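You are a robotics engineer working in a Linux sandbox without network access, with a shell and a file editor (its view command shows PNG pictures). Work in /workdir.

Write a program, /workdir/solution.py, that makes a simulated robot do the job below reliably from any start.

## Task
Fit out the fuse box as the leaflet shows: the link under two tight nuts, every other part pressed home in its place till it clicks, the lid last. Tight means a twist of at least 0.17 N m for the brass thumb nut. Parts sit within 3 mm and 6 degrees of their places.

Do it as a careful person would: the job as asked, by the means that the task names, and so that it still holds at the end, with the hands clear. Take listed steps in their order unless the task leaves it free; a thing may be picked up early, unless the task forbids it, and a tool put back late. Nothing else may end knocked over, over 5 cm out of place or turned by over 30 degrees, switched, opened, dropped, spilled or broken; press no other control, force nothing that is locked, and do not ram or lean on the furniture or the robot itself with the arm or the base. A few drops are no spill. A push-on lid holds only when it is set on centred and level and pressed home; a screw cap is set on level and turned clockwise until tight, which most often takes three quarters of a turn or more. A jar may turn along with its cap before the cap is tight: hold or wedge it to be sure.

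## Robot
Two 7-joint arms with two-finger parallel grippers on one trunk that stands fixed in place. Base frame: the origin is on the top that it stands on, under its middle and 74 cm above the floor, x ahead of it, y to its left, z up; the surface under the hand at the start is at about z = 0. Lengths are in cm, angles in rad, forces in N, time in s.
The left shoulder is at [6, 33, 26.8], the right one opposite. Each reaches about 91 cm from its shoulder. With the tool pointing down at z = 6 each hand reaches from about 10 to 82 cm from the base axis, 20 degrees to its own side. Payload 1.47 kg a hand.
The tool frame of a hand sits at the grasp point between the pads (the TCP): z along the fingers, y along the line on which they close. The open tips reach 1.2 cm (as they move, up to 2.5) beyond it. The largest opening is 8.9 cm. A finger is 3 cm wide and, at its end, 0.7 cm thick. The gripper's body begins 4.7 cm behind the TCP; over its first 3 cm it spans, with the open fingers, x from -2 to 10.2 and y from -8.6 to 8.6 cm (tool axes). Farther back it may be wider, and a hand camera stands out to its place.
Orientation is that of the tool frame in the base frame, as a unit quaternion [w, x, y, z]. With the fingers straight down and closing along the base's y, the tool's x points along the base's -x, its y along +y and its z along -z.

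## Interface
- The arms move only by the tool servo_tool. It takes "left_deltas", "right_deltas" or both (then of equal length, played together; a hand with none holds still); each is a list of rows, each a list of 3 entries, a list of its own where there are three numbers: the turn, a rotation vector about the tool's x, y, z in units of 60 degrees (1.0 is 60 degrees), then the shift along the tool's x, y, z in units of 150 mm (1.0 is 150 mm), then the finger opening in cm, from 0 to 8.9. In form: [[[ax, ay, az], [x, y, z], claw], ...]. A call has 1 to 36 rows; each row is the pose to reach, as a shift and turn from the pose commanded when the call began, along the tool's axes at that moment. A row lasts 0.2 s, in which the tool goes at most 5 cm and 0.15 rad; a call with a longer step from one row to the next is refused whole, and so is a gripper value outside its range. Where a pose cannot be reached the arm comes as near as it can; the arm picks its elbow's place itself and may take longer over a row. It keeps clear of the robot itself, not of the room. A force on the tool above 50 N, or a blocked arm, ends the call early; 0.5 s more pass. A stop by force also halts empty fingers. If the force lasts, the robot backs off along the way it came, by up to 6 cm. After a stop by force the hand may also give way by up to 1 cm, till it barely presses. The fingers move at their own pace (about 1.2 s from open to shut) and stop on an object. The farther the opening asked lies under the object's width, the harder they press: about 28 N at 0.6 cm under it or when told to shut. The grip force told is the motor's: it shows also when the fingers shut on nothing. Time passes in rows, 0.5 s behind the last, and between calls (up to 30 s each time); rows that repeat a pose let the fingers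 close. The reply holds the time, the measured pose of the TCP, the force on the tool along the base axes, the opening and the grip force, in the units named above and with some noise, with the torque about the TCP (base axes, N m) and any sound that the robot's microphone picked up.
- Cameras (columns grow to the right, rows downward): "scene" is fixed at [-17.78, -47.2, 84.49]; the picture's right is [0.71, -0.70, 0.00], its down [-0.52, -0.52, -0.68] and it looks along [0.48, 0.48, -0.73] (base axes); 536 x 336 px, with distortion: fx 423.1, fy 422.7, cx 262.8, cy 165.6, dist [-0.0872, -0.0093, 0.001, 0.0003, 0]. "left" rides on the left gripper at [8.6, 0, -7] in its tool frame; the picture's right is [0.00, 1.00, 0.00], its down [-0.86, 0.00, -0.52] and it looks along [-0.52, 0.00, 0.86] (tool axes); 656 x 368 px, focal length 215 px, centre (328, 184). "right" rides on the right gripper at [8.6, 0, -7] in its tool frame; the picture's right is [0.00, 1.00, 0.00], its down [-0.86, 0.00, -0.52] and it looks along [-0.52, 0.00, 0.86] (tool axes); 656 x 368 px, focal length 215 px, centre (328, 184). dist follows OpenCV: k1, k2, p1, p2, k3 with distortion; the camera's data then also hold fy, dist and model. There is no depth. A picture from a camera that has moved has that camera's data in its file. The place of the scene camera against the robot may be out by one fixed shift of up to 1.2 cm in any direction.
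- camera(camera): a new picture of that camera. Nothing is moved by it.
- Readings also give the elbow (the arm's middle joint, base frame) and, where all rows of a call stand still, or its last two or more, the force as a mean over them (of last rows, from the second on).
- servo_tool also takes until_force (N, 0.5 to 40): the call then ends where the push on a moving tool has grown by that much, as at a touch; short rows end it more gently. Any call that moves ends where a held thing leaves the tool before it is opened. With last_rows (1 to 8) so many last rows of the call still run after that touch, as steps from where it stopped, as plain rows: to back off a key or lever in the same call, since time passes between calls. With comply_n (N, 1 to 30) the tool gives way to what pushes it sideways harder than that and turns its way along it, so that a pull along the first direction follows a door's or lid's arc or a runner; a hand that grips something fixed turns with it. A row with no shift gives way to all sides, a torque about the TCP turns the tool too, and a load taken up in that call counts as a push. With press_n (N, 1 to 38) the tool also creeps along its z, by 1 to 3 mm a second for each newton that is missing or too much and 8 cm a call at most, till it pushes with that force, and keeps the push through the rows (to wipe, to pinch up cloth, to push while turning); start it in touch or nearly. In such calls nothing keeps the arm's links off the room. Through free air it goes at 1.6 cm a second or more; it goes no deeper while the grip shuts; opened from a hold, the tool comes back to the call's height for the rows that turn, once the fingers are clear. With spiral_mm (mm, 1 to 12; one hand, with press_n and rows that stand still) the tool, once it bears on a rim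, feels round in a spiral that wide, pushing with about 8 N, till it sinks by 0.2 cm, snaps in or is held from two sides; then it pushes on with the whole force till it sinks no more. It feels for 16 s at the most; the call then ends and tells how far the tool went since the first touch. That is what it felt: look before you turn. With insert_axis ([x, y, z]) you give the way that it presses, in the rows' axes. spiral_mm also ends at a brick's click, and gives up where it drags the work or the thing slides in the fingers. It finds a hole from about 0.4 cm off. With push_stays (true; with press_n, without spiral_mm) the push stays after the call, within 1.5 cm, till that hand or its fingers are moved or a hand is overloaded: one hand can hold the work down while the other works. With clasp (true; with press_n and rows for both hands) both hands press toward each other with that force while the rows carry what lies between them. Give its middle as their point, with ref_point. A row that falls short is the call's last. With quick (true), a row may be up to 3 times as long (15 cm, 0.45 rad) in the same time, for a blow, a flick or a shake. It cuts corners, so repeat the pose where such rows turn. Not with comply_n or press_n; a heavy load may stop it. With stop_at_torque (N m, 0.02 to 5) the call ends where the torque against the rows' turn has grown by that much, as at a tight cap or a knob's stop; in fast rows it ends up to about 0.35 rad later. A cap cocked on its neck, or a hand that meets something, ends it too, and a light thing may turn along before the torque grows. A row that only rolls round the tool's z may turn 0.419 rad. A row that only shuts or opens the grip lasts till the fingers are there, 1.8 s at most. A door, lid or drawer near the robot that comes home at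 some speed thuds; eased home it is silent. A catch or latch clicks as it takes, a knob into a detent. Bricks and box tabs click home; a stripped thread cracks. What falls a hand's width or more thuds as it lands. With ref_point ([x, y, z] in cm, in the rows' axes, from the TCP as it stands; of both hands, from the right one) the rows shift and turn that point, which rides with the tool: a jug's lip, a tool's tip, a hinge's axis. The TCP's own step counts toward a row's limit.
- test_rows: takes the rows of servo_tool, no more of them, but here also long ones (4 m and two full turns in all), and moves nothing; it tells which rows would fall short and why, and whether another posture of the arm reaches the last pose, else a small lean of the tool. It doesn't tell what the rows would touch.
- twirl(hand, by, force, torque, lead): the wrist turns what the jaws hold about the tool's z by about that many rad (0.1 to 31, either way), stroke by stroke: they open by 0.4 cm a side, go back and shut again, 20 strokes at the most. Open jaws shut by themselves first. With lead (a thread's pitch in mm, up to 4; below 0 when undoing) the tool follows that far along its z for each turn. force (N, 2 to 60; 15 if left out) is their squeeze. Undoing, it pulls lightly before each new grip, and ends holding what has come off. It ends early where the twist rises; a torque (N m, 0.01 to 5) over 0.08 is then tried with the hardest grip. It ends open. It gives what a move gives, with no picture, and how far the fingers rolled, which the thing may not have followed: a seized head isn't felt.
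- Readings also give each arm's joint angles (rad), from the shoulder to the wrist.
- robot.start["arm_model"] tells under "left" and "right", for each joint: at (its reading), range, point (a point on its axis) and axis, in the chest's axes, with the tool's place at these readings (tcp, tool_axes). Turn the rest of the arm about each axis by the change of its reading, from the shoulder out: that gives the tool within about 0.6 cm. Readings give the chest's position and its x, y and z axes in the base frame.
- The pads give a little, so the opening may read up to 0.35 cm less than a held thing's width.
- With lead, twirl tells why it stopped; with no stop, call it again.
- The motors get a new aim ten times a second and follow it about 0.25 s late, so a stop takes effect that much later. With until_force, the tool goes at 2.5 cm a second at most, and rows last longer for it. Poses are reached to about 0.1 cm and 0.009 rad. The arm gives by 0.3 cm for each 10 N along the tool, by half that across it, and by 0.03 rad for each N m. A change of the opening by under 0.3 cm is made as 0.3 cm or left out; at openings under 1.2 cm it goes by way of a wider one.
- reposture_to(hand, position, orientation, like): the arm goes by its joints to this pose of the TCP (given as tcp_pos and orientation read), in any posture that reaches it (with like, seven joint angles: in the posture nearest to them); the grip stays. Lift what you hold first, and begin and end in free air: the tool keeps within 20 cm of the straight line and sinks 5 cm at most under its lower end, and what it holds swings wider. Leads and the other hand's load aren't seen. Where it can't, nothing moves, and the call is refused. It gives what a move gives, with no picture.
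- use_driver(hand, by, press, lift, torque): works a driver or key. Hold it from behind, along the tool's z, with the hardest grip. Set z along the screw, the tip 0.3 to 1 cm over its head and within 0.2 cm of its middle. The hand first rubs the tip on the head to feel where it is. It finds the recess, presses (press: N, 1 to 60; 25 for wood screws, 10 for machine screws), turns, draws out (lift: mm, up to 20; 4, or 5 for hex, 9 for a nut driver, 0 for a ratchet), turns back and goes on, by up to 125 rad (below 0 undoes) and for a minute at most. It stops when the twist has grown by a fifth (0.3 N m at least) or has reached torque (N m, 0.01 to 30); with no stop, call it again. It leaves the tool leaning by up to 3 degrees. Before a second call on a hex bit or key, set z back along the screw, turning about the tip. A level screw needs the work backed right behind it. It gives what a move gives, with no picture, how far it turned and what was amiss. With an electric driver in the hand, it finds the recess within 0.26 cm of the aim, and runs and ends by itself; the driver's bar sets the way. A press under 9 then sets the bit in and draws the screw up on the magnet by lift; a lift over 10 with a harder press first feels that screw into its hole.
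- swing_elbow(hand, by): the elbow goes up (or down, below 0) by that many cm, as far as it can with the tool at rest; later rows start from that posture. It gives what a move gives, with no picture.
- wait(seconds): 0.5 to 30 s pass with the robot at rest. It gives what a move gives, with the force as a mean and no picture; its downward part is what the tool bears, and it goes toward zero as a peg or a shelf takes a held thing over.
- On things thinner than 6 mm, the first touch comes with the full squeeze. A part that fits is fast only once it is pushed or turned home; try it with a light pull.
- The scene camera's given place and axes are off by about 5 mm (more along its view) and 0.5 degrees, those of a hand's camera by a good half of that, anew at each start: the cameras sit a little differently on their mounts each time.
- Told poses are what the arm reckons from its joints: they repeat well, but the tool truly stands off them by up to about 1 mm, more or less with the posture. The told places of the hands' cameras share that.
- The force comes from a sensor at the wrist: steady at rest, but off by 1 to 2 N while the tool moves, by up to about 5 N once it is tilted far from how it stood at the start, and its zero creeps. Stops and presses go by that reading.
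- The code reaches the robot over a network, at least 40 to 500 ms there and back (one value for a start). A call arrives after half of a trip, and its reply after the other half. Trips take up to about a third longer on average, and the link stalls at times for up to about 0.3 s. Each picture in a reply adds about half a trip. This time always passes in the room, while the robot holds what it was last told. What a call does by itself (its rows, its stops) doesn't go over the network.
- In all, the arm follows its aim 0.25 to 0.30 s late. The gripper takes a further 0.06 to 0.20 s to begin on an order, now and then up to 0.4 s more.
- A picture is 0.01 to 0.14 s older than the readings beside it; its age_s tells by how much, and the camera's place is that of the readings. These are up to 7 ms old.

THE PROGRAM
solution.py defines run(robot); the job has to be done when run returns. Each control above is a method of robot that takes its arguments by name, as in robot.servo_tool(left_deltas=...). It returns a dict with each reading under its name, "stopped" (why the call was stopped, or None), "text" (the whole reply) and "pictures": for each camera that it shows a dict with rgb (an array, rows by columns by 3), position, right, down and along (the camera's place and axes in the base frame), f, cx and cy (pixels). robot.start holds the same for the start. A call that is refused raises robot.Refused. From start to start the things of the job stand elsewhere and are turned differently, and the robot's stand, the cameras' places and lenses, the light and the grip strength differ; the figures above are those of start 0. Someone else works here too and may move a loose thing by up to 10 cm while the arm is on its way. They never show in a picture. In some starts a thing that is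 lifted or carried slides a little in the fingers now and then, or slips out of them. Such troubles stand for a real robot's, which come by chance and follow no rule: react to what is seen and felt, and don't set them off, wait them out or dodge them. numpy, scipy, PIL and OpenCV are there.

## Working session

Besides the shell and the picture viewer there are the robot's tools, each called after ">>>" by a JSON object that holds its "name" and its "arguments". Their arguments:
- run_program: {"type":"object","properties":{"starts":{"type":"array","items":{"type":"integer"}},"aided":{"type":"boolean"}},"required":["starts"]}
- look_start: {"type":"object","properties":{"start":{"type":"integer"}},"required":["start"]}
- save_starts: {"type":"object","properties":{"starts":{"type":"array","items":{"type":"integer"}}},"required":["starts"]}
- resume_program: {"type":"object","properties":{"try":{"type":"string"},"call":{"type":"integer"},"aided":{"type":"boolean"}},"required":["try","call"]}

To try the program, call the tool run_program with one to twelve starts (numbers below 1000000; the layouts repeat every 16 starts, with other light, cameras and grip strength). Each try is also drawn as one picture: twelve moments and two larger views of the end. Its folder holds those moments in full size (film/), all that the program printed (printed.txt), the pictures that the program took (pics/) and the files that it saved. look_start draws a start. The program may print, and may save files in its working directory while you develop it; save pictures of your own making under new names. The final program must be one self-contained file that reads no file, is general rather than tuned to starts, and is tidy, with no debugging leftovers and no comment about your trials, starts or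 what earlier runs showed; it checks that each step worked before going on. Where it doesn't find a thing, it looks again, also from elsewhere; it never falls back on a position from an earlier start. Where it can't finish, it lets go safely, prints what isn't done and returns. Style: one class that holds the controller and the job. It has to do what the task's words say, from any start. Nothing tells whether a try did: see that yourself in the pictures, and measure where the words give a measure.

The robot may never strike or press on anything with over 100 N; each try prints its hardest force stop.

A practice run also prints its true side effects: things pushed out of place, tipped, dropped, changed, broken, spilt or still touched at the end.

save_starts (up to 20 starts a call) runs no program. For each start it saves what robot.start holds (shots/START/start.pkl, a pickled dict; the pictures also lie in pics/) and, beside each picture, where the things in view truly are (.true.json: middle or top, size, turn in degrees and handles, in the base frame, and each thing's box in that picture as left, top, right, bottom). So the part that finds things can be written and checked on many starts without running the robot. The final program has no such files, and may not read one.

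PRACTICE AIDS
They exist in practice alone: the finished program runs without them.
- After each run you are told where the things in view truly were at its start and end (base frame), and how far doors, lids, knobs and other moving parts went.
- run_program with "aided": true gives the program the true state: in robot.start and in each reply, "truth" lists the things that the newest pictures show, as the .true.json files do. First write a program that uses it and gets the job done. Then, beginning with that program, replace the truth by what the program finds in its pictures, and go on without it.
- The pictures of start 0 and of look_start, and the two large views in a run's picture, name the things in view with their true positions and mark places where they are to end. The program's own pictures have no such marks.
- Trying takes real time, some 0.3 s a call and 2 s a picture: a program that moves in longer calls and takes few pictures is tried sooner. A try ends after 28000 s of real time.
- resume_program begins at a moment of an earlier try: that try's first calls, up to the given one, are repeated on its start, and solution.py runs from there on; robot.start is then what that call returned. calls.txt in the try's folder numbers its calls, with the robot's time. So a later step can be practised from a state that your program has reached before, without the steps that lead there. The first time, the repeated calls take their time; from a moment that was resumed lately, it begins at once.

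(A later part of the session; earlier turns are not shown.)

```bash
    return upright((24, 60 * SIDE[hand], 28), 180 + 40 * SIDE[hand])


class FuseBoxJob:
    """Drives both arms through the leaflet's steps."""

    def __init__(self, robot):
        self.robot = robot
        self.readings = robot.start
        chest = np.array(robot.start["chest position"], float)
        self.chains = {hand: arm_chain(robot.start["arm_model"][hand], chest) for hand in HANDS}
        self.claw = {hand: self.opening(hand) for hand in HANDS}
        self.aim = dict.fromkeys(HANDS)
        self.mount = {hand: np.eye(4) for hand in HANDS}
        self.bias = {hand: np.eye(4) for hand in HANDS}
        self.white = dict.fromkeys(HANDS)
        self.held = dict.fromkeys(HANDS)
        self.box = None
        self.fixtures = []
        self.markings = []
        self.loose = []
        self.seated = []
        self.mistakes = []
        self.failed_grasps = []
        self.last_seen = None
        self.todo = [step for group in LEAFLET_STEPS for step in group]

    # ---- readings

    def tool(self, hand):
        w, x, y, z = self.readings[hand + "_orientation"]
        return self.bias[hand] @ pose(Rotation.from_quat([x, y, z, w]).as_matrix(), self.readings[hand + "_tcp_pos"])

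    def opening(self, hand):
        return round(float(np.clip(self.readings[hand + "_gripper_width"], 0.0, WIDE)), 2)

    def angles(self, hand):
        return np.array(self.readings[hand + "_joint angles"])

    def force(self, hand):
        return np.array(self.readings[hand + "_wrist_force"])

    def heard(self, *sounds):
        return any(sound in str(self.readings.get("heard", "")) for sound in sounds)

    def call(self, control, **arguments):
        try:
            self.readings = getattr(self.robot, control)(**arguments)
        except self.robot.Refused as refusal:
            raise Setback(f"{control} was refused: {refusal}") from refusal

    def picture(self, hand):
        picture = self.robot.camera(camera=hand)["pictures"][hand]
        view = make_view(picture, hand, inverse(self.bias[hand]) @ self.tool(hand), self.opening(hand))
        view.frame = self.bias[hand] @ view.told @ self.mount[hand]
        if self.white[hand] is None:
            self.white[hand] = table_colour([view])
        view.tone = view.rgb / self.white[hand]
        return view

    # ---- moving

    def rows(self, hand, target, step):
        """Rows that lead straight to the target."""
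        start = self.tool(hand)
        if self.aim[hand] is not None and gap(start, self.aim[hand])[0] < 0.25:
            start = self.aim[hand]
        change = inverse(start) @ target
        way, spin = change[:3, 3], rotation_vector(change)
        count = min(34, int(max(np.linalg.norm(way) / step, np.linalg.norm(spin) / 0.13)) + 1)
        return [[(spin * share / np.radians(60)).tolist(), (way * share / 15).tolist(), float(self.claw[hand])]
                for share in np.arange(1, count + 1) / count]

    def glide(self, hand, target, step=3.0, **options):
        """Move in a straight line; tells whether the move ran to its end."""
        self.call("servo_tool", **{hand + "_deltas": self.rows(hand, target, step)}, **options)
        whole = not self.readings["stopped"]
        self.aim[hand] = target if whole else None
        return whole

    def move(self, hand, target, step=3.0, **options):
        """Move in a straight line that has to be free."""
        if not self.glide(hand, target, step, **options) or gap(self.tool(hand), target)[0] > 0.35:
            raise Setback(f"the {hand} hand didn't get to its place: {self.readings['stopped']}")

    def stand(self, hand, count, **options):
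        self.call("servo_tool", **{hand + "_deltas": [[[0, 0, 0], [0, 0, 0], float(self.claw[hand])]] * count},
                  **options)

    def grip(self, hand, claw):
        self.claw[hand] = claw
        self.stand(hand, 2)

    def obstacles(self, without=None):
        things = [thing for thing in self.loose + self.seated if thing is not without]
        return self.fixtures + [solid for thing in things for solid in moved([thing.shape.hull], thing.pose)]

    def scenery(self, without=None):
        """All that pictures are known to show."""
        things = [thing for thing in self.loose + self.seated if thing is not without]
        return self.fixtures + self.markings + ROBOT_SOLIDS + solids_of(things)

    def load_spheres(self, hand):
        """Spheres over a hand and what it holds, in the tool's frame."""
        spheres = hand_spheres(round(self.opening(hand), 1))
        held = self.held[hand]
        if held is not None:
            points = place(held.pose, edge_samples(held.shape.hull, 2.0)[:, :3].tolist() + held.shape.hull.corners.tolist())
            spheres = np.vstack([spheres, np.column_stack([points, np.zeros(len(points))])])
        return spheres

    def bulk(self, hand, angles=None):
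        """Spheres over a whole arm, as it stands or in another posture."""
        angles = self.angles(hand) if angles is None else angles
        spheres = hand_spheres(round(self.opening(hand), 1))
        return np.vstack([*arm_spheres(self.chains[hand], angles),
                          carried(forward(self.chains[hand], angles)[0], spheres[spheres[:, 3] > 0])])

    def posture(self, hand, target):
        return posture(self.chains[hand], SIDE[hand], target)

    def arm_room(self, hand, angles, spheres, solids, bulk):
        """The room that a posture leaves to the things and the table, and to the robot itself."""
        upper, fore = arm_spheres(self.chains[hand], angles)
        outer = np.vstack([carried(forward(self.chains[hand], angles)[0], spheres), fore])
        return (min(room_left(outer, solids), (outer[:, 2] - outer[:, 3]).min()),
                min(room_left(outer, ROBOT_SOLIDS), sphere_gap(np.vstack([outer[outer[:, 3] > 0], upper]), bulk) - 2))

    def reach(self, hand, target, margin=1.0, bulk=None):
        """A posture in which the hand stands at the target with room to spare, or None."""
        angles = self.posture(hand, target)
        if angles is None:
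            return None
        bulk = self.bulk(OTHER[hand]) if bulk is None else bulk
        things, own = self.arm_room(hand, angles, self.load_spheres(hand), self.obstacles(), bulk)
        return angles if things > margin and own > 0.3 else None

    def sweep_is_free(self, hand, start, end):
        """Whether turning the joints evenly from one posture to another keeps clear of everything."""
        spheres, solids, bulk = self.load_spheres(hand), self.obstacles(), self.bulk(OTHER[hand])
        shares = np.linspace(0, 1, 4 + int(np.abs(end - start).max() / 0.2))
        rooms = np.array([self.arm_room(hand, start + share * (end - start), spheres, solids, bulk)
                          for share in shares])
        return rooms[:, 0].min() > 3.0 and rooms[:, 1].min() > min(1.0, rooms[0, 1] - 0.3, rooms[-1, 1] - 0.3)

    def swing(self, hand, target, angles):
        told = inverse(self.bias[hand]) @ target
        x, y, z, w = Rotation.from_matrix(told[:3, :3]).as_quat()
        self.aim[hand] = None
        self.call("reposture_to", hand=hand, position=told[:3, 3].tolist(),
                  orientation=[float(w), float(x), float(y), float(z)], like=angles.tolist())
        if self.readings["stopped"] or gap(self.tool(hand), target)[0] > 0.6:
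            raise Setback(f"the {hand} arm stopped on its way: {self.readings['stopped']}")
        self.aim[hand] = target

    def stations(self, hand, end):
        """Poses at, behind or over a pose, from which the arm may swing, with their postures."""
        result = []
        for back, up in ((0, 0), (3, 0), (7, 0), (0, 5), (12, 0), (0, 12)):
            station = shift(z=up) @ end @ shift(z=-back)
            angles = self.reach(hand, station, 3.6)
            if angles is not None:
                result.append((station, angles))
        return result

    def travel(self, hand, target):
        """Go to a pose in free air by a way that is clear."""
        here, now = self.tool(hand), self.angles(hand)
        if max(np.divide(gap(here, target), (3.0, 25.0))) < 1:
            if max(np.divide(gap(here, target), (0.1, 0.7))) > 1:
                self.move(hand, target)
            return
        starts = [(here, now)] + [(station, converge(self.chains[hand], station, now, self.chains[hand].low,
                                                     self.chains[hand].high)[0])
                                  for station, _ in self.stations(hand, here) if station[2, 3] > here[2, 3] + 1]
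        starts = starts if len(starts) > 1 else starts + [(shift(z=8) @ here, self.posture(hand, shift(z=8) @ here))]
        ends = self.stations(hand, target)
        hub = upright((32, 24 * SIDE[hand], 28), 135 * SIDE[hand])
        hubs = [(hub, self.posture(hand, hub))]
        routes = sorted(itertools.product(range(2), range(len(starts)), range(len(ends))), key=lambda r: (r[0], sum(r)))
        for detour, i, j in routes:
            stops = [starts[i], *hubs[:detour], ends[j]]
            if stops[0][1] is not None and all(self.sweep_is_free(hand, a[1], b[1]) for a, b in zip(stops, stops[1:])):
                break
        else:
            raise Setback(f"no clear way for the {hand} arm")
        if i:
            self.move(hand, stops[0][0])
        for station, angles in stops[1:]:
            self.swing(hand, station, angles)
        if gap(stops[-1][0], target)[0] > 0.01:
            self.move(hand, target)

    def park(self, hand):
        if gap(self.tool(hand), parking(hand))[0] > 1:
            self.travel(hand, parking(hand))

    def parked_bulk(self, hand):
        return self.bulk(hand, self.posture(hand, parking(hand)))

E
cat > src/f_look.py <<'E'
    # ---- looking

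    def view_from(self, hand, target):
        """A picture from that tool pose, or None if the hand can't get there."""
        if self.reach(hand, target) is None:
            return None
        try:
            self.travel(hand, target)
        except Setback:
            return None
        return self.picture(hand)

    def view_of(self, hand, spot, distance, yaws, slants=(25, 40)):
        """A picture of a spot from the first of these sides that the hand can see it from, or None."""
        screens = [solid for solid in self.fixtures + ROBOT_SOLIDS if clearance(spot[None], [solid])[0] > 0]
        for farther, slant, yaw in itertools.product((0, 7), slants, yaws):
            target = looking_at(spot, distance + farther, yaw, slant)
            if not hidden(spot[None], (target @ CAMERA)[:3, 3], screens)[0]:
                view = self.view_from(hand, target)
                if view is not None:
                    return view
        return None

    def find_box(self):
        views = []
        for x, y, slant in ((34, 20, 18), (32, 34, 10), (30, 14, 30)):
            for hand in HANDS:
                view = self.view_from(hand, looking_at((x, y * SIDE[hand], 0), 38, 0, slant))
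                views += [view] if view else []
            self.box = locate_box(views) if views else None
            if self.box is not None:
                return views
        raise Setback("the fuse box isn't to be seen")

    def find_fixtures(self, views):
        """Place the box, the wall, the racks and the leaflet among the things to keep clear of."""
        self.fixtures, self.markings = moved(BOX_SOLIDS + [WALL], self.box), []
        for model, usual in RACKS:
            solids = moved(model.solids, locate_fixture(model, self.box @ usual, views, self.scenery(), (7, 8)))
            self.fixtures += solids[:1]
            self.markings += solids[1:]
        model, usual = LEAFLET
        self.fixtures += moved([LEAFLET_STAND], locate_fixture(model, self.box @ usual, views, self.scenery(), (5, 15)))
        self.markings += moved([slab(2 * half + 0.3, 0.7, (3.4, FLOOR), None, x, y) for x, y, _, half in SLOTS], self.box)

    def calibrate(self):
        """Look at the box from all sides to learn its place and how each camera sits on its hand."""
        views = []
        for hand in HANDS:
            self.park(OTHER[hand])
            for yaw, slant, distance in ((0, 20, 27), (0, 25, 18), (90, 25, 18), (180, 25, 18), (270, 20, 19),
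                                         (180, 8, 22)):
                view = self.view_from(hand, self.box @ looking_at((0, 0, FLOOR), distance, yaw * SIDE[hand], slant))
                views += [view] if view else []
        for reach in (1.12, 0.48):
            sightings = [measure_slots(view, self.box, reach) for view in views]
            counts = [sum(len(slots) for view, (slots, _) in zip(views, sightings) if view.hand == hand) for hand in HANDS]
            if min(counts) < 30:
                raise Setback("too few of the box's slots are seen to calibrate the cameras")
            self.box, self.mount, self.bias, miss = solve_mounts(views, sightings, self.box)
        self.aim = dict.fromkeys(HANDS)
        if miss > 0.5:
            raise Setback("the pictures of the box don't agree")
        return views

    def overview(self, spots, distance=30, yaws=(0, 180, 90, 270)):
        """Pictures from above some spots on the table."""
        views = []
        for hand in sorted(HANDS, key=lambda hand: gap(self.tool(hand), parking(hand))[0] < 1):
            mine = [spot for spot in spots if nearest_hand(spot) == hand]
            if mine:
                self.park(OTHER[hand])
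            views += [self.view_of(hand, np.array([x, y, 1.0]), distance, yaws[::1 if x > 20 else -1], (15, 30))
                      for x, y in mine]
        return [view for view in views if view]

    def table_spots(self, offset=0.0):
        x, y = self.box[:2, 3]
        return [(spot_x, y + side + offset) for side in (-38, -13, 13, 38) for spot_x in (x + 14, x - 6, 12)]

    def missing(self):
        """The kinds still to be fitted whose places aren't known."""
        kinds = [step.kind for step in self.todo]
        for thing in self.loose + [held for held in self.held.values() if held]:
            if thing.kind in kinds:
                kinds.remove(thing.kind)
        return kinds

    def spot_things(self, views):
        x, y = self.box[:2, 3]
        grid = level_grid(shift((x + 33) / 2, y), (x + 39) / 2, 55, 0.4)
        self.loose += detect(views, self.scenery(), self.missing(), grid, self.mistakes)

    def survey(self):
        """Get to know the bench: the box, the cameras, the fixtures and the loose things."""
        views = self.find_box()
        self.find_fixtures(views)
        views = self.calibrate()[::2] + self.overview(self.table_spots())
        self.find_fixtures(views)
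        self.spot_things(views)

    def search(self, kind, attempt):
        """Look for what is missing: first about where it was last, then all over and from other sides."""
        if self.last_seen is not None:
            x, y = self.last_seen[:2]
            self.last_seen = None
            self.spot_things(self.overview([(x + dx, y + dy) for dx, dy in ((0, -7), (-5, 7), (5, 7))], 27))
        if not any(thing.kind == kind for thing in self.loose):
            yaws = (0, 180, 90, 270) if attempt % 2 else (90, 270, 0, 180)
            self.spot_things(self.overview(self.table_spots(6 * (attempt % 3 - 1)), 26, yaws))
        if not any(thing.kind == kind for thing in self.loose):
            raise Setback(f"no {kind} is to be seen")

    def review(self, target, views):
        """Fit a thing and its neighbours anew to close views; gives the thing as it is now."""
        for thing in [other for other in self.loose if other is not target and other.kind != "lid"
                      and np.linalg.norm(other.middle - target.middle) < 7]:
            if all(sees(view, thing.middle + 0.5 * Z, self.scenery(thing)) for view in views):
                fresh = examine(thing.kind, views, self.scenery(thing), thing.middle, reach=0.6)
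                if fresh.merit > 0.13:
                    self.loose[self.loose.index(thing)] = fresh
        self.loose.remove(target)
        kinds = [kind for kind in PALE if any(step.kind == kind for step in self.todo)] if target.kind in PALE else [target.kind]
        fresh = max((examine(kind, views, self.scenery(), target.middle) for kind in kinds), key=lambda thing: thing.merit)
        latest = np.prod(Fitter(fresh.shape, views[-1:], self.scenery(), fresh.middle).merits(fresh.pose))
        self.note("review", target.kind, fresh.kind, fresh.merit, latest, fresh.middle, fresh.pose[2, :3])
        if fresh.merit < 0.12 or latest < 0.08:
            self.last_seen = target.middle
            self.mistakes += [target] if target.kind in PALE else []
            raise Setback(f"the {target.kind} isn't where it was seen")
        if fresh.kind != target.kind:
            self.loose = [thing for thing in self.loose if thing.kind != fresh.kind] + [fresh]
            raise Setback(f"what looked like the {target.kind} is the {fresh.kind}")
        self.loose.append(fresh)
        return fresh

    def measure_held(self, hand, watchers):
        """Fit the pose of a held thing between the pads to new pictures; tells by how much it had slid."""
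        held, tool = self.held[hand], self.tool(hand)
        views = [self.picture(watcher) for watcher in watchers]
        for view in views:
            view.open[:] = 1
        known = self.scenery() + [solid for each in HANDS for solid in moved(finger_solids(self.opening(each)), self.tool(each))]
        frame = tool @ held.pose
        fitter = Fitter(held.shape, views, known, place(frame, held.shape.middle))
        freedom = [np.r_[tool[:3, 0] * 0.2, 0, 0, 0], np.r_[tool[:3, 2] * 0.2, 0, 0, 0], np.r_[0, 0, 0, tool[:3, 1] * 0.08]]
        freedom += [np.r_[0, 0, 0, frame[:3, 2] * 0.12]] if held.kind == "flasher" else []
        freedom += [np.r_[tool[:3, 1] * 0.05, 0, 0, 0]]
        score, found = max((fitter.refine(frame, np.array(freedom) * scale, 3) for scale in (0.5, 1, 2, 2)), key=first)
        change = inverse(tool @ shift(*held.middle)) @ found @ inverse(held.pose) @ shift(*held.middle)
        self.note("held", held.kind, watchers, score, fitter.score(frame), fitter.merits(found), change[:3, 3], np.degrees(rotation_vector(change)))
        self.dump("held", hand, held, views, known, tool)
        return Thing(held.kind, inverse(tool) @ found, np.prod(fitter.merits(found)))

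E
cat >> src/d_grasp.py <<'E'
def nearest_hand(spot):
    """The hand on a spot's side, unless the spot is too near to that arm's base."""
    hand = "left" if spot[1] > 0 else "right"
    return hand if np.hypot(spot[0] - 6, abs(spot[1]) - 33) > 17 else OTHER[hand]


E
cat > src/g_work.py <<'E'
    # ---- picking up

    def plan_grasp(self, thing, hands=HANDS):
        """The best grasp of a thing that an arm can make, or None."""
        if thing.kind == "nut" and thing.pose[2, 2] > 0:
            thing.pose = thing.pose @ shift(z=2 * thing.shape.middle[2]) @ turn(X, 180)
        if thing.kind == "flasher" and thing.pose[2, 2] < -0.9:
            thing.pose = axes(thing.pose[:3, 2], self.box[:3, 0], thing.pose[:3, 3])
        solids, best = self.obstacles(thing), None
        bulks = {hand: self.parked_bulk(OTHER[hand]) for hand in hands}
        for grasp in grasps(thing, solids):
            if best is not None and grasp.cost > best.cost:
                break
            for hand in hands:
                cost = grasp.cost + 4 * sum(max(np.divide(gap(grasp.tool, tool), (1.5, 10))) < 1
                                            for failed, tool in self.failed_grasps if failed == hand)
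                cost += abs(thing.middle[1] - 33 * SIDE[hand]) / 60
                for back in (0, 7):
                    angles = self.posture(hand, grasp.tool @ shift(z=-back))
                    things, own = (-1, -1) if angles is None else self.arm_room(
                        hand, angles, hand_spheres(round(grasp.opening, 1))[-20:], solids, bulks[hand])
                    cost += np.inf if things < 0.2 or own < 0.3 else max(0.0, 3 - own) / 2
                    if cost == np.inf:
                        break
                if cost < (best.cost if best else np.inf):
                    best = SimpleNamespace(**{**vars(grasp), "cost": cost, "hand": hand})
        return best

    def choose(self, kind):
        """The thing to take next with its grasp: one of that kind, or a neighbour that is in its way."""
        things = [thing for thing in self.loose if thing.kind == kind]
        plans = [(self.plan_grasp(thing), thing) for thing in things]
        if not any(grasp for grasp, _ in plans):
            near = [other for other in self.loose if other.kind != "lid" and other not in things
                    and any(np.linalg.norm(other.middle - thing.middle) < 6.5 for thing in things)]
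            plans = [(self.plan_grasp(thing), thing) for thing in near]
        plans = [plan for plan in plans if plan[0]]
        if not plans:
            self.loose = [thing for thing in self.loose if thing not in things]
            self.last_seen = things[0].middle
            raise Setback(f"the {kind} lies where it can't be gripped")
        return min(plans, key=lambda plan: plan[0].cost)

    def pick(self, kind):
        """Take a thing of that kind, or one that is in its way, after a close look; gives the grasp."""
        grasp, thing = self.choose(kind)
        hand = grasp.hand
        self.park(OTHER[hand])
        self.claw[hand] = WIDE if thing.kind == "lid" else grasp.opening
        self.stand(hand, 1)
        heading = np.degrees(np.arctan2(-grasp.tool[1, 0], -grasp.tool[0, 0]))
        view = self.view_of(hand, thing.middle, 27 if thing.kind == "lid" else 16,
                            heading + np.array([90, -90, 135, -135, 180, 55, -55]))
        views = [view] if view else []
        for _ in range(3):
            hover = grasp.tool @ shift(z=-7)
            self.travel(hand, hover)
            views = views[-2:] + [self.picture(hand)]
            thing = self.review(thing, views)
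            grasp = self.plan_grasp(thing, [hand])
            if grasp is None:
                raise Setback(f"the {hand} hand can't grip the {thing.kind}")
            if max(np.divide(gap(grasp.tool @ shift(z=-7), hover), (3.0, 25.0))) < 1:
                break
        self.note("grasp", thing.kind, hand, grasp.use, grasp.cost, grasp.opening, grasp.tool[:3, 3], grasp.tool[:3, 2])
        self.failed_grasps.append((hand, grasp.tool))
        self.claw[hand] = grasp.opening
        self.travel(hand, grasp.tool @ shift(z=-7))
        self.move(hand, grasp.tool @ shift(z=-3.2), 2.0, until_force=12)
        self.move(hand, grasp.tool, 0.5, until_force=7)
        self.grip(hand, max(0.0, grasp.width - 1.2))
        self.note("closed", self.opening(hand), self.force(hand), self.readings[hand + "_gripper_force"])
        self.last_seen = thing.middle
        if abs(self.opening(hand) - grasp.width + 0.1) > 0.35:
            raise Setback(f"the {thing.kind} isn't between the pads")
        self.loose.remove(thing)
        self.held[hand] = Thing(thing.kind, inverse(self.tool(hand)) @ thing.pose)
        self.held[hand] = self.centred(self.held[hand], inverse(grasp.grip))
        self.move(hand, shift(z=2) @ self.tool(hand), 0.7)
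        self.move(hand, grasp.tool @ shift(z=-7))
        self.check_hold(hand, grasp.width)
        self.failed_grasps.pop()
        return grasp

    @staticmethod
    def centred(held, planned):
        """A held thing as the pads centre and square it."""
        return Thing(held.kind, shift(*((held.middle - place(planned, held.shape.middle)) * (1, 0, 1))) @ planned)

    def check_hold(self, hand, width):
        if self.opening(hand) < width - 0.5:
            raise Setback(f"the {self.held[hand].kind} has left the {hand} hand")

    def let_go(self, hand, slack, back):
        """Open the fingers a little and draw back along them."""
        self.held[hand] = None
        self.grip(hand, min(WIDE, self.opening(hand) + slack))
        self.move(hand, self.tool(hand) @ shift(z=-back), 1.5)

    def put_aside(self, hand):
        """Lay what a hand holds on a free spot of the table."""
        held, solids = self.held[hand], self.obstacles() + ROBOT_SOLIDS
        rest = levelled(held.shape, self.tool(hand) @ held.pose)
        rest = shift(*-place(rest, held.shape.middle) * (1, 1, 0)) @ rest
        spots = level_grid(shift(32, self.box[1, 3], 0.4), 18, 40, 2.0).reshape(-1, 3)
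        room = clearance(spots, solids) - np.linalg.norm(held.shape.size[:2]) / 2
        costs = (np.hypot(spots[:, 0] - 20, spots[:, 1]) + 12 * np.maximum(0, 4.5 - room)
                 + 99 * (np.hypot(spots[:, 0] - 6, np.abs(spots[:, 1]) - 33) < 25))
        for spot, yaw in itertools.product(spots[np.argsort(costs)[:12]], range(0, 360, 45)):
            frame = shift(*spot[:2]) @ turn(Z, yaw) @ rest
            tool = frame @ inverse(held.pose)
            if self.reach(hand, shift(z=0.5) @ tool, 0.2) is not None and self.reach(hand, shift(z=7) @ tool) is not None:
                break
        else:
            raise Setback(f"there is no free spot for the {held.kind}")
        self.travel(hand, shift(z=7) @ tool)
        self.move(hand, shift(z=1.2) @ tool, 2.0)
        self.glide(hand, shift(z=-0.3) @ tool, 0.25, until_force=4)
        self.loose.append(Thing(held.kind, frame))
        self.let_go(hand, 1.2, 6)

    # ---- passing a part to the other hand

    def meeting(self, giver):
        """Where the hands can meet: the part's pose, and the taking hand's grip on it."""
        taker, held = OTHER[giver], self.held[giver]
        grip = inverse(held.pose)
        turns = taking_spins(held.shape, grip, self.opening(giver) + 0.1) or (0, 180)
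        inward = axes(grip[:3, 2] + Z, Z - grip[:3, 2])
        spots = [(x, y, z) for z in (10, 14, 18) for x in (19, 23, 27) for y in (0, 6, -6)]
        for spot, lean, spin in itertools.product(spots, (0, 12, -12), turns):
            frame = shift(*spot) @ turn(X, lean) @ axes(-Z, Y * SIDE[giver]) @ inverse(inward)
            take = top_grip(held.shape, spin)
            if all(self.reach(hand, frame @ tool @ shift(z=-back), 2.0, self.parked_bulk(OTHER[hand])) is not None
                   for hand, tool in ((giver, grip), (taker, take)) for back in (0, 9)):
                return frame, take
        raise Setback(f"the hands can't meet to pass the {held.kind}")

    def hand_over(self, giver):
        taker, kind = OTHER[giver], self.held[giver].kind
        model, width = SHAPES[kind], self.opening(giver)
        frame, take = self.meeting(giver)
        self.last_seen = frame[:3, 3]
        self.travel(giver, frame @ inverse(self.held[giver].pose))
        self.check_hold(giver, width)
        self.claw[taker] = hold_width(model) + 1.3
        self.stand(taker, 1)
        self.travel(taker, frame @ take @ shift(z=-9))
        self.measure_held(giver, HANDS)
        frame = self.tool(giver) @ self.held[giver].pose
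        self.move(taker, frame @ take @ shift(z=-2.5), 2.0)
        self.move(taker, frame @ take, 0.5, until_force=6)
        self.grip(taker, max(0.0, hold_width(model) - 1.2))
        self.note("taken", self.opening(taker), self.force(taker), frame[:3, 3])
        if abs(self.opening(taker) - hold_width(model) + 0.1) > 0.35:
            raise Setback(f"the {taker} hand didn't get hold of the {kind}")
        self.held[taker] = self.centred(Thing(kind, inverse(self.tool(taker)) @ frame), inverse(take))
        self.let_go(giver, 1.2, 6)
        self.check_hold(taker, hold_width(model))
        self.measure_held(taker, HANDS)
        self.measure_held(taker, [taker])
        self.park(giver)
        return taker

    # ---- setting parts in

    def hover_over(self, hand, step, height):
        """Bring the held part over its place; gives its seat, turned as it will go in."""
        held = self.held[hand]
        options = []
        for spin in spins(step.kind):
            seat = self.box @ step.seat @ turn(Z, spin)
            angles = self.reach(hand, shift(z=height) @ seat @ inverse(held.pose), -0.5)
            if angles is not None and self.posture(hand, seat @ inverse(held.pose)) is not None:
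                options.append((abs(angles[6]), seat))
        if not options:
            raise Setback(f"the {hand} hand can't reach the place of the {held.kind}")
        seat = min(options, key=first)[1]
        self.last_seen = seat[:3, 3]
        self.travel(hand, shift(z=height) @ seat @ inverse(held.pose))
        self.check_hold(hand, hold_width(held.shape))
        self.measure_held(hand, [hand])
        return seat

    def height(self, hand, seat):
        """How far the held part stands over its seat."""
        return (self.tool(hand) @ self.held[hand].pose)[2, 3] - seat[2, 3]

    def lower(self, hand, seat, height, force, step=0.2):
        self.glide(hand, shift(z=height) @ seat @ inverse(self.held[hand].pose), step, until_force=force)
        self.note("lower", force, self.height(hand, seat), self.force(hand), self.readings.get("heard"), self.readings["stopped"])
        return self.height(hand, seat)

    def plug_in(self, hand, step):
        seat = self.hover_over(hand, step, 3.0)
        self.lower(hand, seat, 1.6, 6, 0.7)
        if self.lower(hand, seat, 0.55, 6) > 0.8:
            self.stand(hand, 3, press_n=10, spiral_mm=4)
            self.note("spiral", self.readings["text"][-300:])
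        for force in (24, 33):
            self.lower(hand, seat, -1.8, force, 0.12)
            if self.heard("snap", "click"):
                break
        else:
            self.move(hand, shift(z=4) @ self.tool(hand), 1.0)
            raise Setback(f"the {step.kind} didn't click home")
        self.let_go(hand, 0.7, 5)

    def lay_link(self, hand, step):
        seat = self.hover_over(hand, step, 3.5)
        self.lower(hand, seat, 2.2, 5, 0.7)
        if self.lower(hand, seat, -0.5, 5) > 0.4:
            self.stand(hand, 3, press_n=8, spiral_mm=4)
            self.note("spiral", self.height(hand, seat), self.readings["text"][-300:])
        self.let_go(hand, 0.8, 5)

    def screw_on(self, hand, step):
        seat = self.hover_over(hand, step, 3.2)
        self.lower(hand, seat, 2.0, 5, 0.7)
        self.lower(hand, seat, -0.3, 4)
        for _ in range(4):
            self.call("twirl", hand=hand, by=12.0, force=25, torque=0.25, lead=1.0)
            self.aim[hand] = None
            self.note("twirl", self.height(hand, seat), self.readings["text"])
        self.claw[hand] = self.opening(hand)
        self.let_go(hand, 0.4, 5)

    def fit(self, step, attempt):
        """Do one step of the leaflet."""
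        for _ in range(5):
            if not any(thing.kind == step.kind for thing in self.loose) or self.missing() and self.last_seen is not None:
                self.search(step.kind, attempt)
            grasp = self.pick(step.kind)
            if grasp.use != "move" and self.held[grasp.hand].kind == step.kind:
                break
            self.put_aside(grasp.hand)
            self.last_seen = None
        else:
            raise Setback(f"the {step.kind} couldn't be laid ready")
        hand = self.hand_over(grasp.hand) if grasp.use == "pass" else grasp.hand
        {"link": self.lay_link, "nut": self.screw_on}.get(step.kind, self.plug_in)(hand, step)
        self.seated.append(Thing(step.kind, self.box @ step.seat))
        self.todo = [other for other in self.todo if other is not step]
        self.last_seen = None

E
cat > dev/x_dev.py <<'E'
    def note(self, *items):
        import numpy as np
        np.set_printoptions(precision=2,suppress=True,linewidth=200)
        f=lambda x: f'{x:.2f}' if isinstance(x,float) else str(np.array(x)) if isinstance(x,tuple) and x and isinstance(x[0],float) else str(x)
        print(f'[{self.robot.count} t{self.readings.get("time",0):.0f}]',*map(f,items),file=self.log,flush=True)

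    def dump(self, name, *items):
        import pickle
        def slim(x):
            if isinstance(x,list): return [slim(y) for y in x]
            if isinstance(x,Thing): return (x.kind,x.pose)
            if hasattr(x,'rgb'): return {k:v for k,v in vars(x).items() if k not in('tone','open','maps')}|{'white':self.white[x.hand]}
            return x
        pickle.dump(slim(list(items)),open(f'{name}_{self.robot.count:04d}.pkl','wb'))

    def save(self):
        import pickle
        d={k:v for k,v in vars(self).items() if k not in('robot','log','readings')}
        for k in('loose','seated','mistakes'): d[k]=[(t.kind,t.pose,t.merit) for t in d[k]]
        d['held']={h:t and (t.kind,t.pose) for h,t in d['held'].items()}
        allsteps=[s for g in LEAFLET_STEPS for s in g]; d['todo']=[i for i,s in enumerate(allsteps) if any(s is t for t in d['todo'])]
        pickle.dump(d,open(f'state_{self.robot.count:04d}.pkl','wb'))

    def load(self,path):
        import pickle
        d=pickle.load(open(path,'rb')); allsteps=[s for g in LEAFLET_STEPS for s in g]
        for k in('loose','seated','mistakes'): d[k]=[Thing(*t) for t in d[k]]
        d['held']={h:t and Thing(*t) for h,t in d['held'].items()}; d['todo']=[allsteps[i] for i in d['todo']]
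        vars(self).update(d)


class Counting:
    def __init__(s,robot,count=0):
        s.r=robot; s.Refused=robot.Refused; s.start=robot.start; s.count=count
    def __getattr__(s,n):
        def f(**k):
            s.count+=1
            return getattr(s.r,n)(**k)
        return f


def dev_job(robot,state=None):
    import pickle
    R=Counting(robot,int(state[-8:-4]) if state else 0)
    if state: R.start={**pickle.load(open('/workdir/shots/0/start.pkl','rb')),**robot.start}
    j=FuseBoxJob(R); j.log=open('log.txt','w')
    if state: j.load(state)
    return j
E
cat > dev/x_run.py <<'E'


def run(robot):
    j=dev_job(robot)
    j.survey(); j.save(); j.note('found',len(j.loose),j.missing())
    for step in j.todo[:2]:
        j.fit(step,0); j.save()
E
./mk dev/x_dev.py dev/x_run.py && cat > /tmp/t.py <<'E'
from ds import *
from mock import *
D=load(7); m=Mock(7); j=FuseBoxJob(m); j.box=D['box']; j.fixtures=D['fix'][:-len(ROBOT_SOLIDS)]
j.loose=[Thing(k,P) for k,P in pickle.load(open('dev/found7.pkl','rb'))]
for t in j.loose:
    t0=time.time(); g=j.plan_grasp(t)
    print(t.kind,t.middle.round(1),'%.1fs'%(time.time()-t0),g and (g.hand,g.use,round(float(g.cost),1),round(float(g.opening),1),g.tool[:3,2].round(2),(inverse(g.grip)[:3,3]).round(2)))
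E
./py /tmp/t.py
```

```text
1689 solution.py
green fuse [17.8  1.9  0.4] 0.4s ('left', 'pass', 1.6, 4.0, array([-0., -0., -1.]), array([-2.57,  0.  ,  2.17]))
green fuse [ 63.9 -11.8   0.4] 0.3s ('right', 'pass', 1.5, 4.0, array([-0., -0., -1.]), array([-2.57,  0.  ,  2.17]))
red fuse [ 27.2 -17.9   0.4] 0.3s ('right', 'pass', 1.4, 4.0, array([ 0.,  0., -1.]), array([-2.57,  0.  ,  2.17]))
orange fuse [14.4 15.9  0.4] 0.3s ('right', 'pass', 3.9, 4.0, array([-0.,  0., -1.]), array([-2.57,  0.  ,  2.17]))
blue fuse [ 31.1 -24.6   0.4] 0.3s ('right', 'pass', 1.3, 4.0, array([-0., -0., -1.]), array([-2.57,  0.  ,  2.17]))
red fuse [31.2  6.1  0.4] 0.3s None
blue fuse [35.7 10.3  1.2] 0.8s ('left', 'pass', 3.0, 4.0, array([-0.01, -0.  , -1.  ]), array([-2.82,  0.  ,  2.39]))
purple relay [ 40.1 -12.5   1.4] 0.5s ('right', 'move', 8.8, 4.9, array([-0.,  0., -1.]), array([-0.75, -1.84,  1.16]))
yellow fuse [38.2 -2.1  0.4] 0.2s ('right', 'pass', 3.1, 4.0, array([ 0.,  0., -1.]), array([-2.57,  0.  ,  2.17]))
yellow fuse [ 7.5 15.4  0.4] 1.0s ('left', 'move', 7.6, 4.0, array([ 0.17,  0.12, -0.98]), array([-1.55,  0.  ,  2.15]))
orange fuse [ 39.8 -21.3   0.4] 0.4s ('right', 'pass', 1.3, 4.0, array([-0.,  0., -1.]), array([-2.57,  0.  ,  2.17]))
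link [23.8 11.5  0.8] 0.9s ('left', 'set', 3.3, 2.3, array([-0.,  0., -1.]), array([0. , 0. , 1.3]))
brown relay [8.5 3.3 1.4] 0.6s ('left', 'pass', 3.8, 4.0, array([-0.36,  0.18, -0.91]), array([-2.66,  0.  ,  2.96]))
black relay [29.   9.2  1.7] 1.5s ('left', 'pass', 2.8, 3.4, array([ 0.02,  0.36, -0.93]), array([-2.77,  0.  ,  2.61]))
nut [13.9 56.4  0.8] 0.6s ('left', 'set', 0.4, 3.4, array([-0.19,  0.05, -0.98]), array([0. , 0. , 1.6]))
lid [34.5 50.9  3.3] 0.0s ('left', 'set', 0.3, 3.8, array([-0.,  0., -1.]), array([0.  , 0.  , 1.05]))
nut [ 8.1 47.3  0.7] 9.5s ('left', 'move', 7.2, 3.4, array([-0.02, -0.21, -0.98]), array([ 0.35, -0.  ,  1.37]))
white relay [48.8 20.8  1.4] 0.6s ('left', 'pass', 1.2, 4.0, array([ 0.,  0., -1.]), array([-2.77,  0.  ,  1.22]))
flasher [53.9 -2.4  1.4] 0.3s ('right', 'pass', 1.5, 4.0, array([ 0., -0., -1.]), array([-2.72,  0.  ,  1.57]))
puller [ 28.4 -11.    2.5] 0.5s ('right', 'set', 0.4, 2.0, array([ 0.02, -0.02, -1.  ]), array([0.  , 0.  , 1.18]))
```

```bash
cd /workdir && ls && wc -l src/*.py dev/*.py && cat mk py
```

```text
__pycache__
dev
mk
pics
py
runs
shots
solution.py
src
start0
v
   333 src/a_geom.py
   105 src/b_models.py
   164 src/c_views.py
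   311 src/d_fit.py
   115 src/d_grasp.py
   207 src/e_motion.py
   154 src/f_look.py
   245 src/g_work.py
  1634 dev/_all.py
    32 dev/ba.py
    24 dev/ba2.py
    39 dev/ba3.py
    47 dev/base0.py
    19 dev/cv0.py
    37 dev/dimfit.py
    36 dev/dims.py
    31 dev/ds.py
    16 dev/fitall.py
    48 dev/gather1.py
    46 dev/kin.py
    27 dev/learn.py
    28 dev/lib.py
    28 dev/mock.py
    13 dev/mont.py
     8 dev/show.py
    17 dev/survey_test.py
    32 dev/tomo.py
    48 dev/x_dev.py
    20 dev/x_reach.py
     7 dev/x_run.py
  3871 total
#!/usr/bin/env bash
cd /workdir; cat src/*.py "$@" > solution.py; python3 -m py_compile solution.py && wc -l solution.py
#!/usr/bin/env bash
cd /workdir; PYTHONPATH=$PYTHONPATH:/workdir/dev OMP_NUM_THREADS=1 OPENBLAS_NUM_THREADS=1 exec python3 "$@"
```

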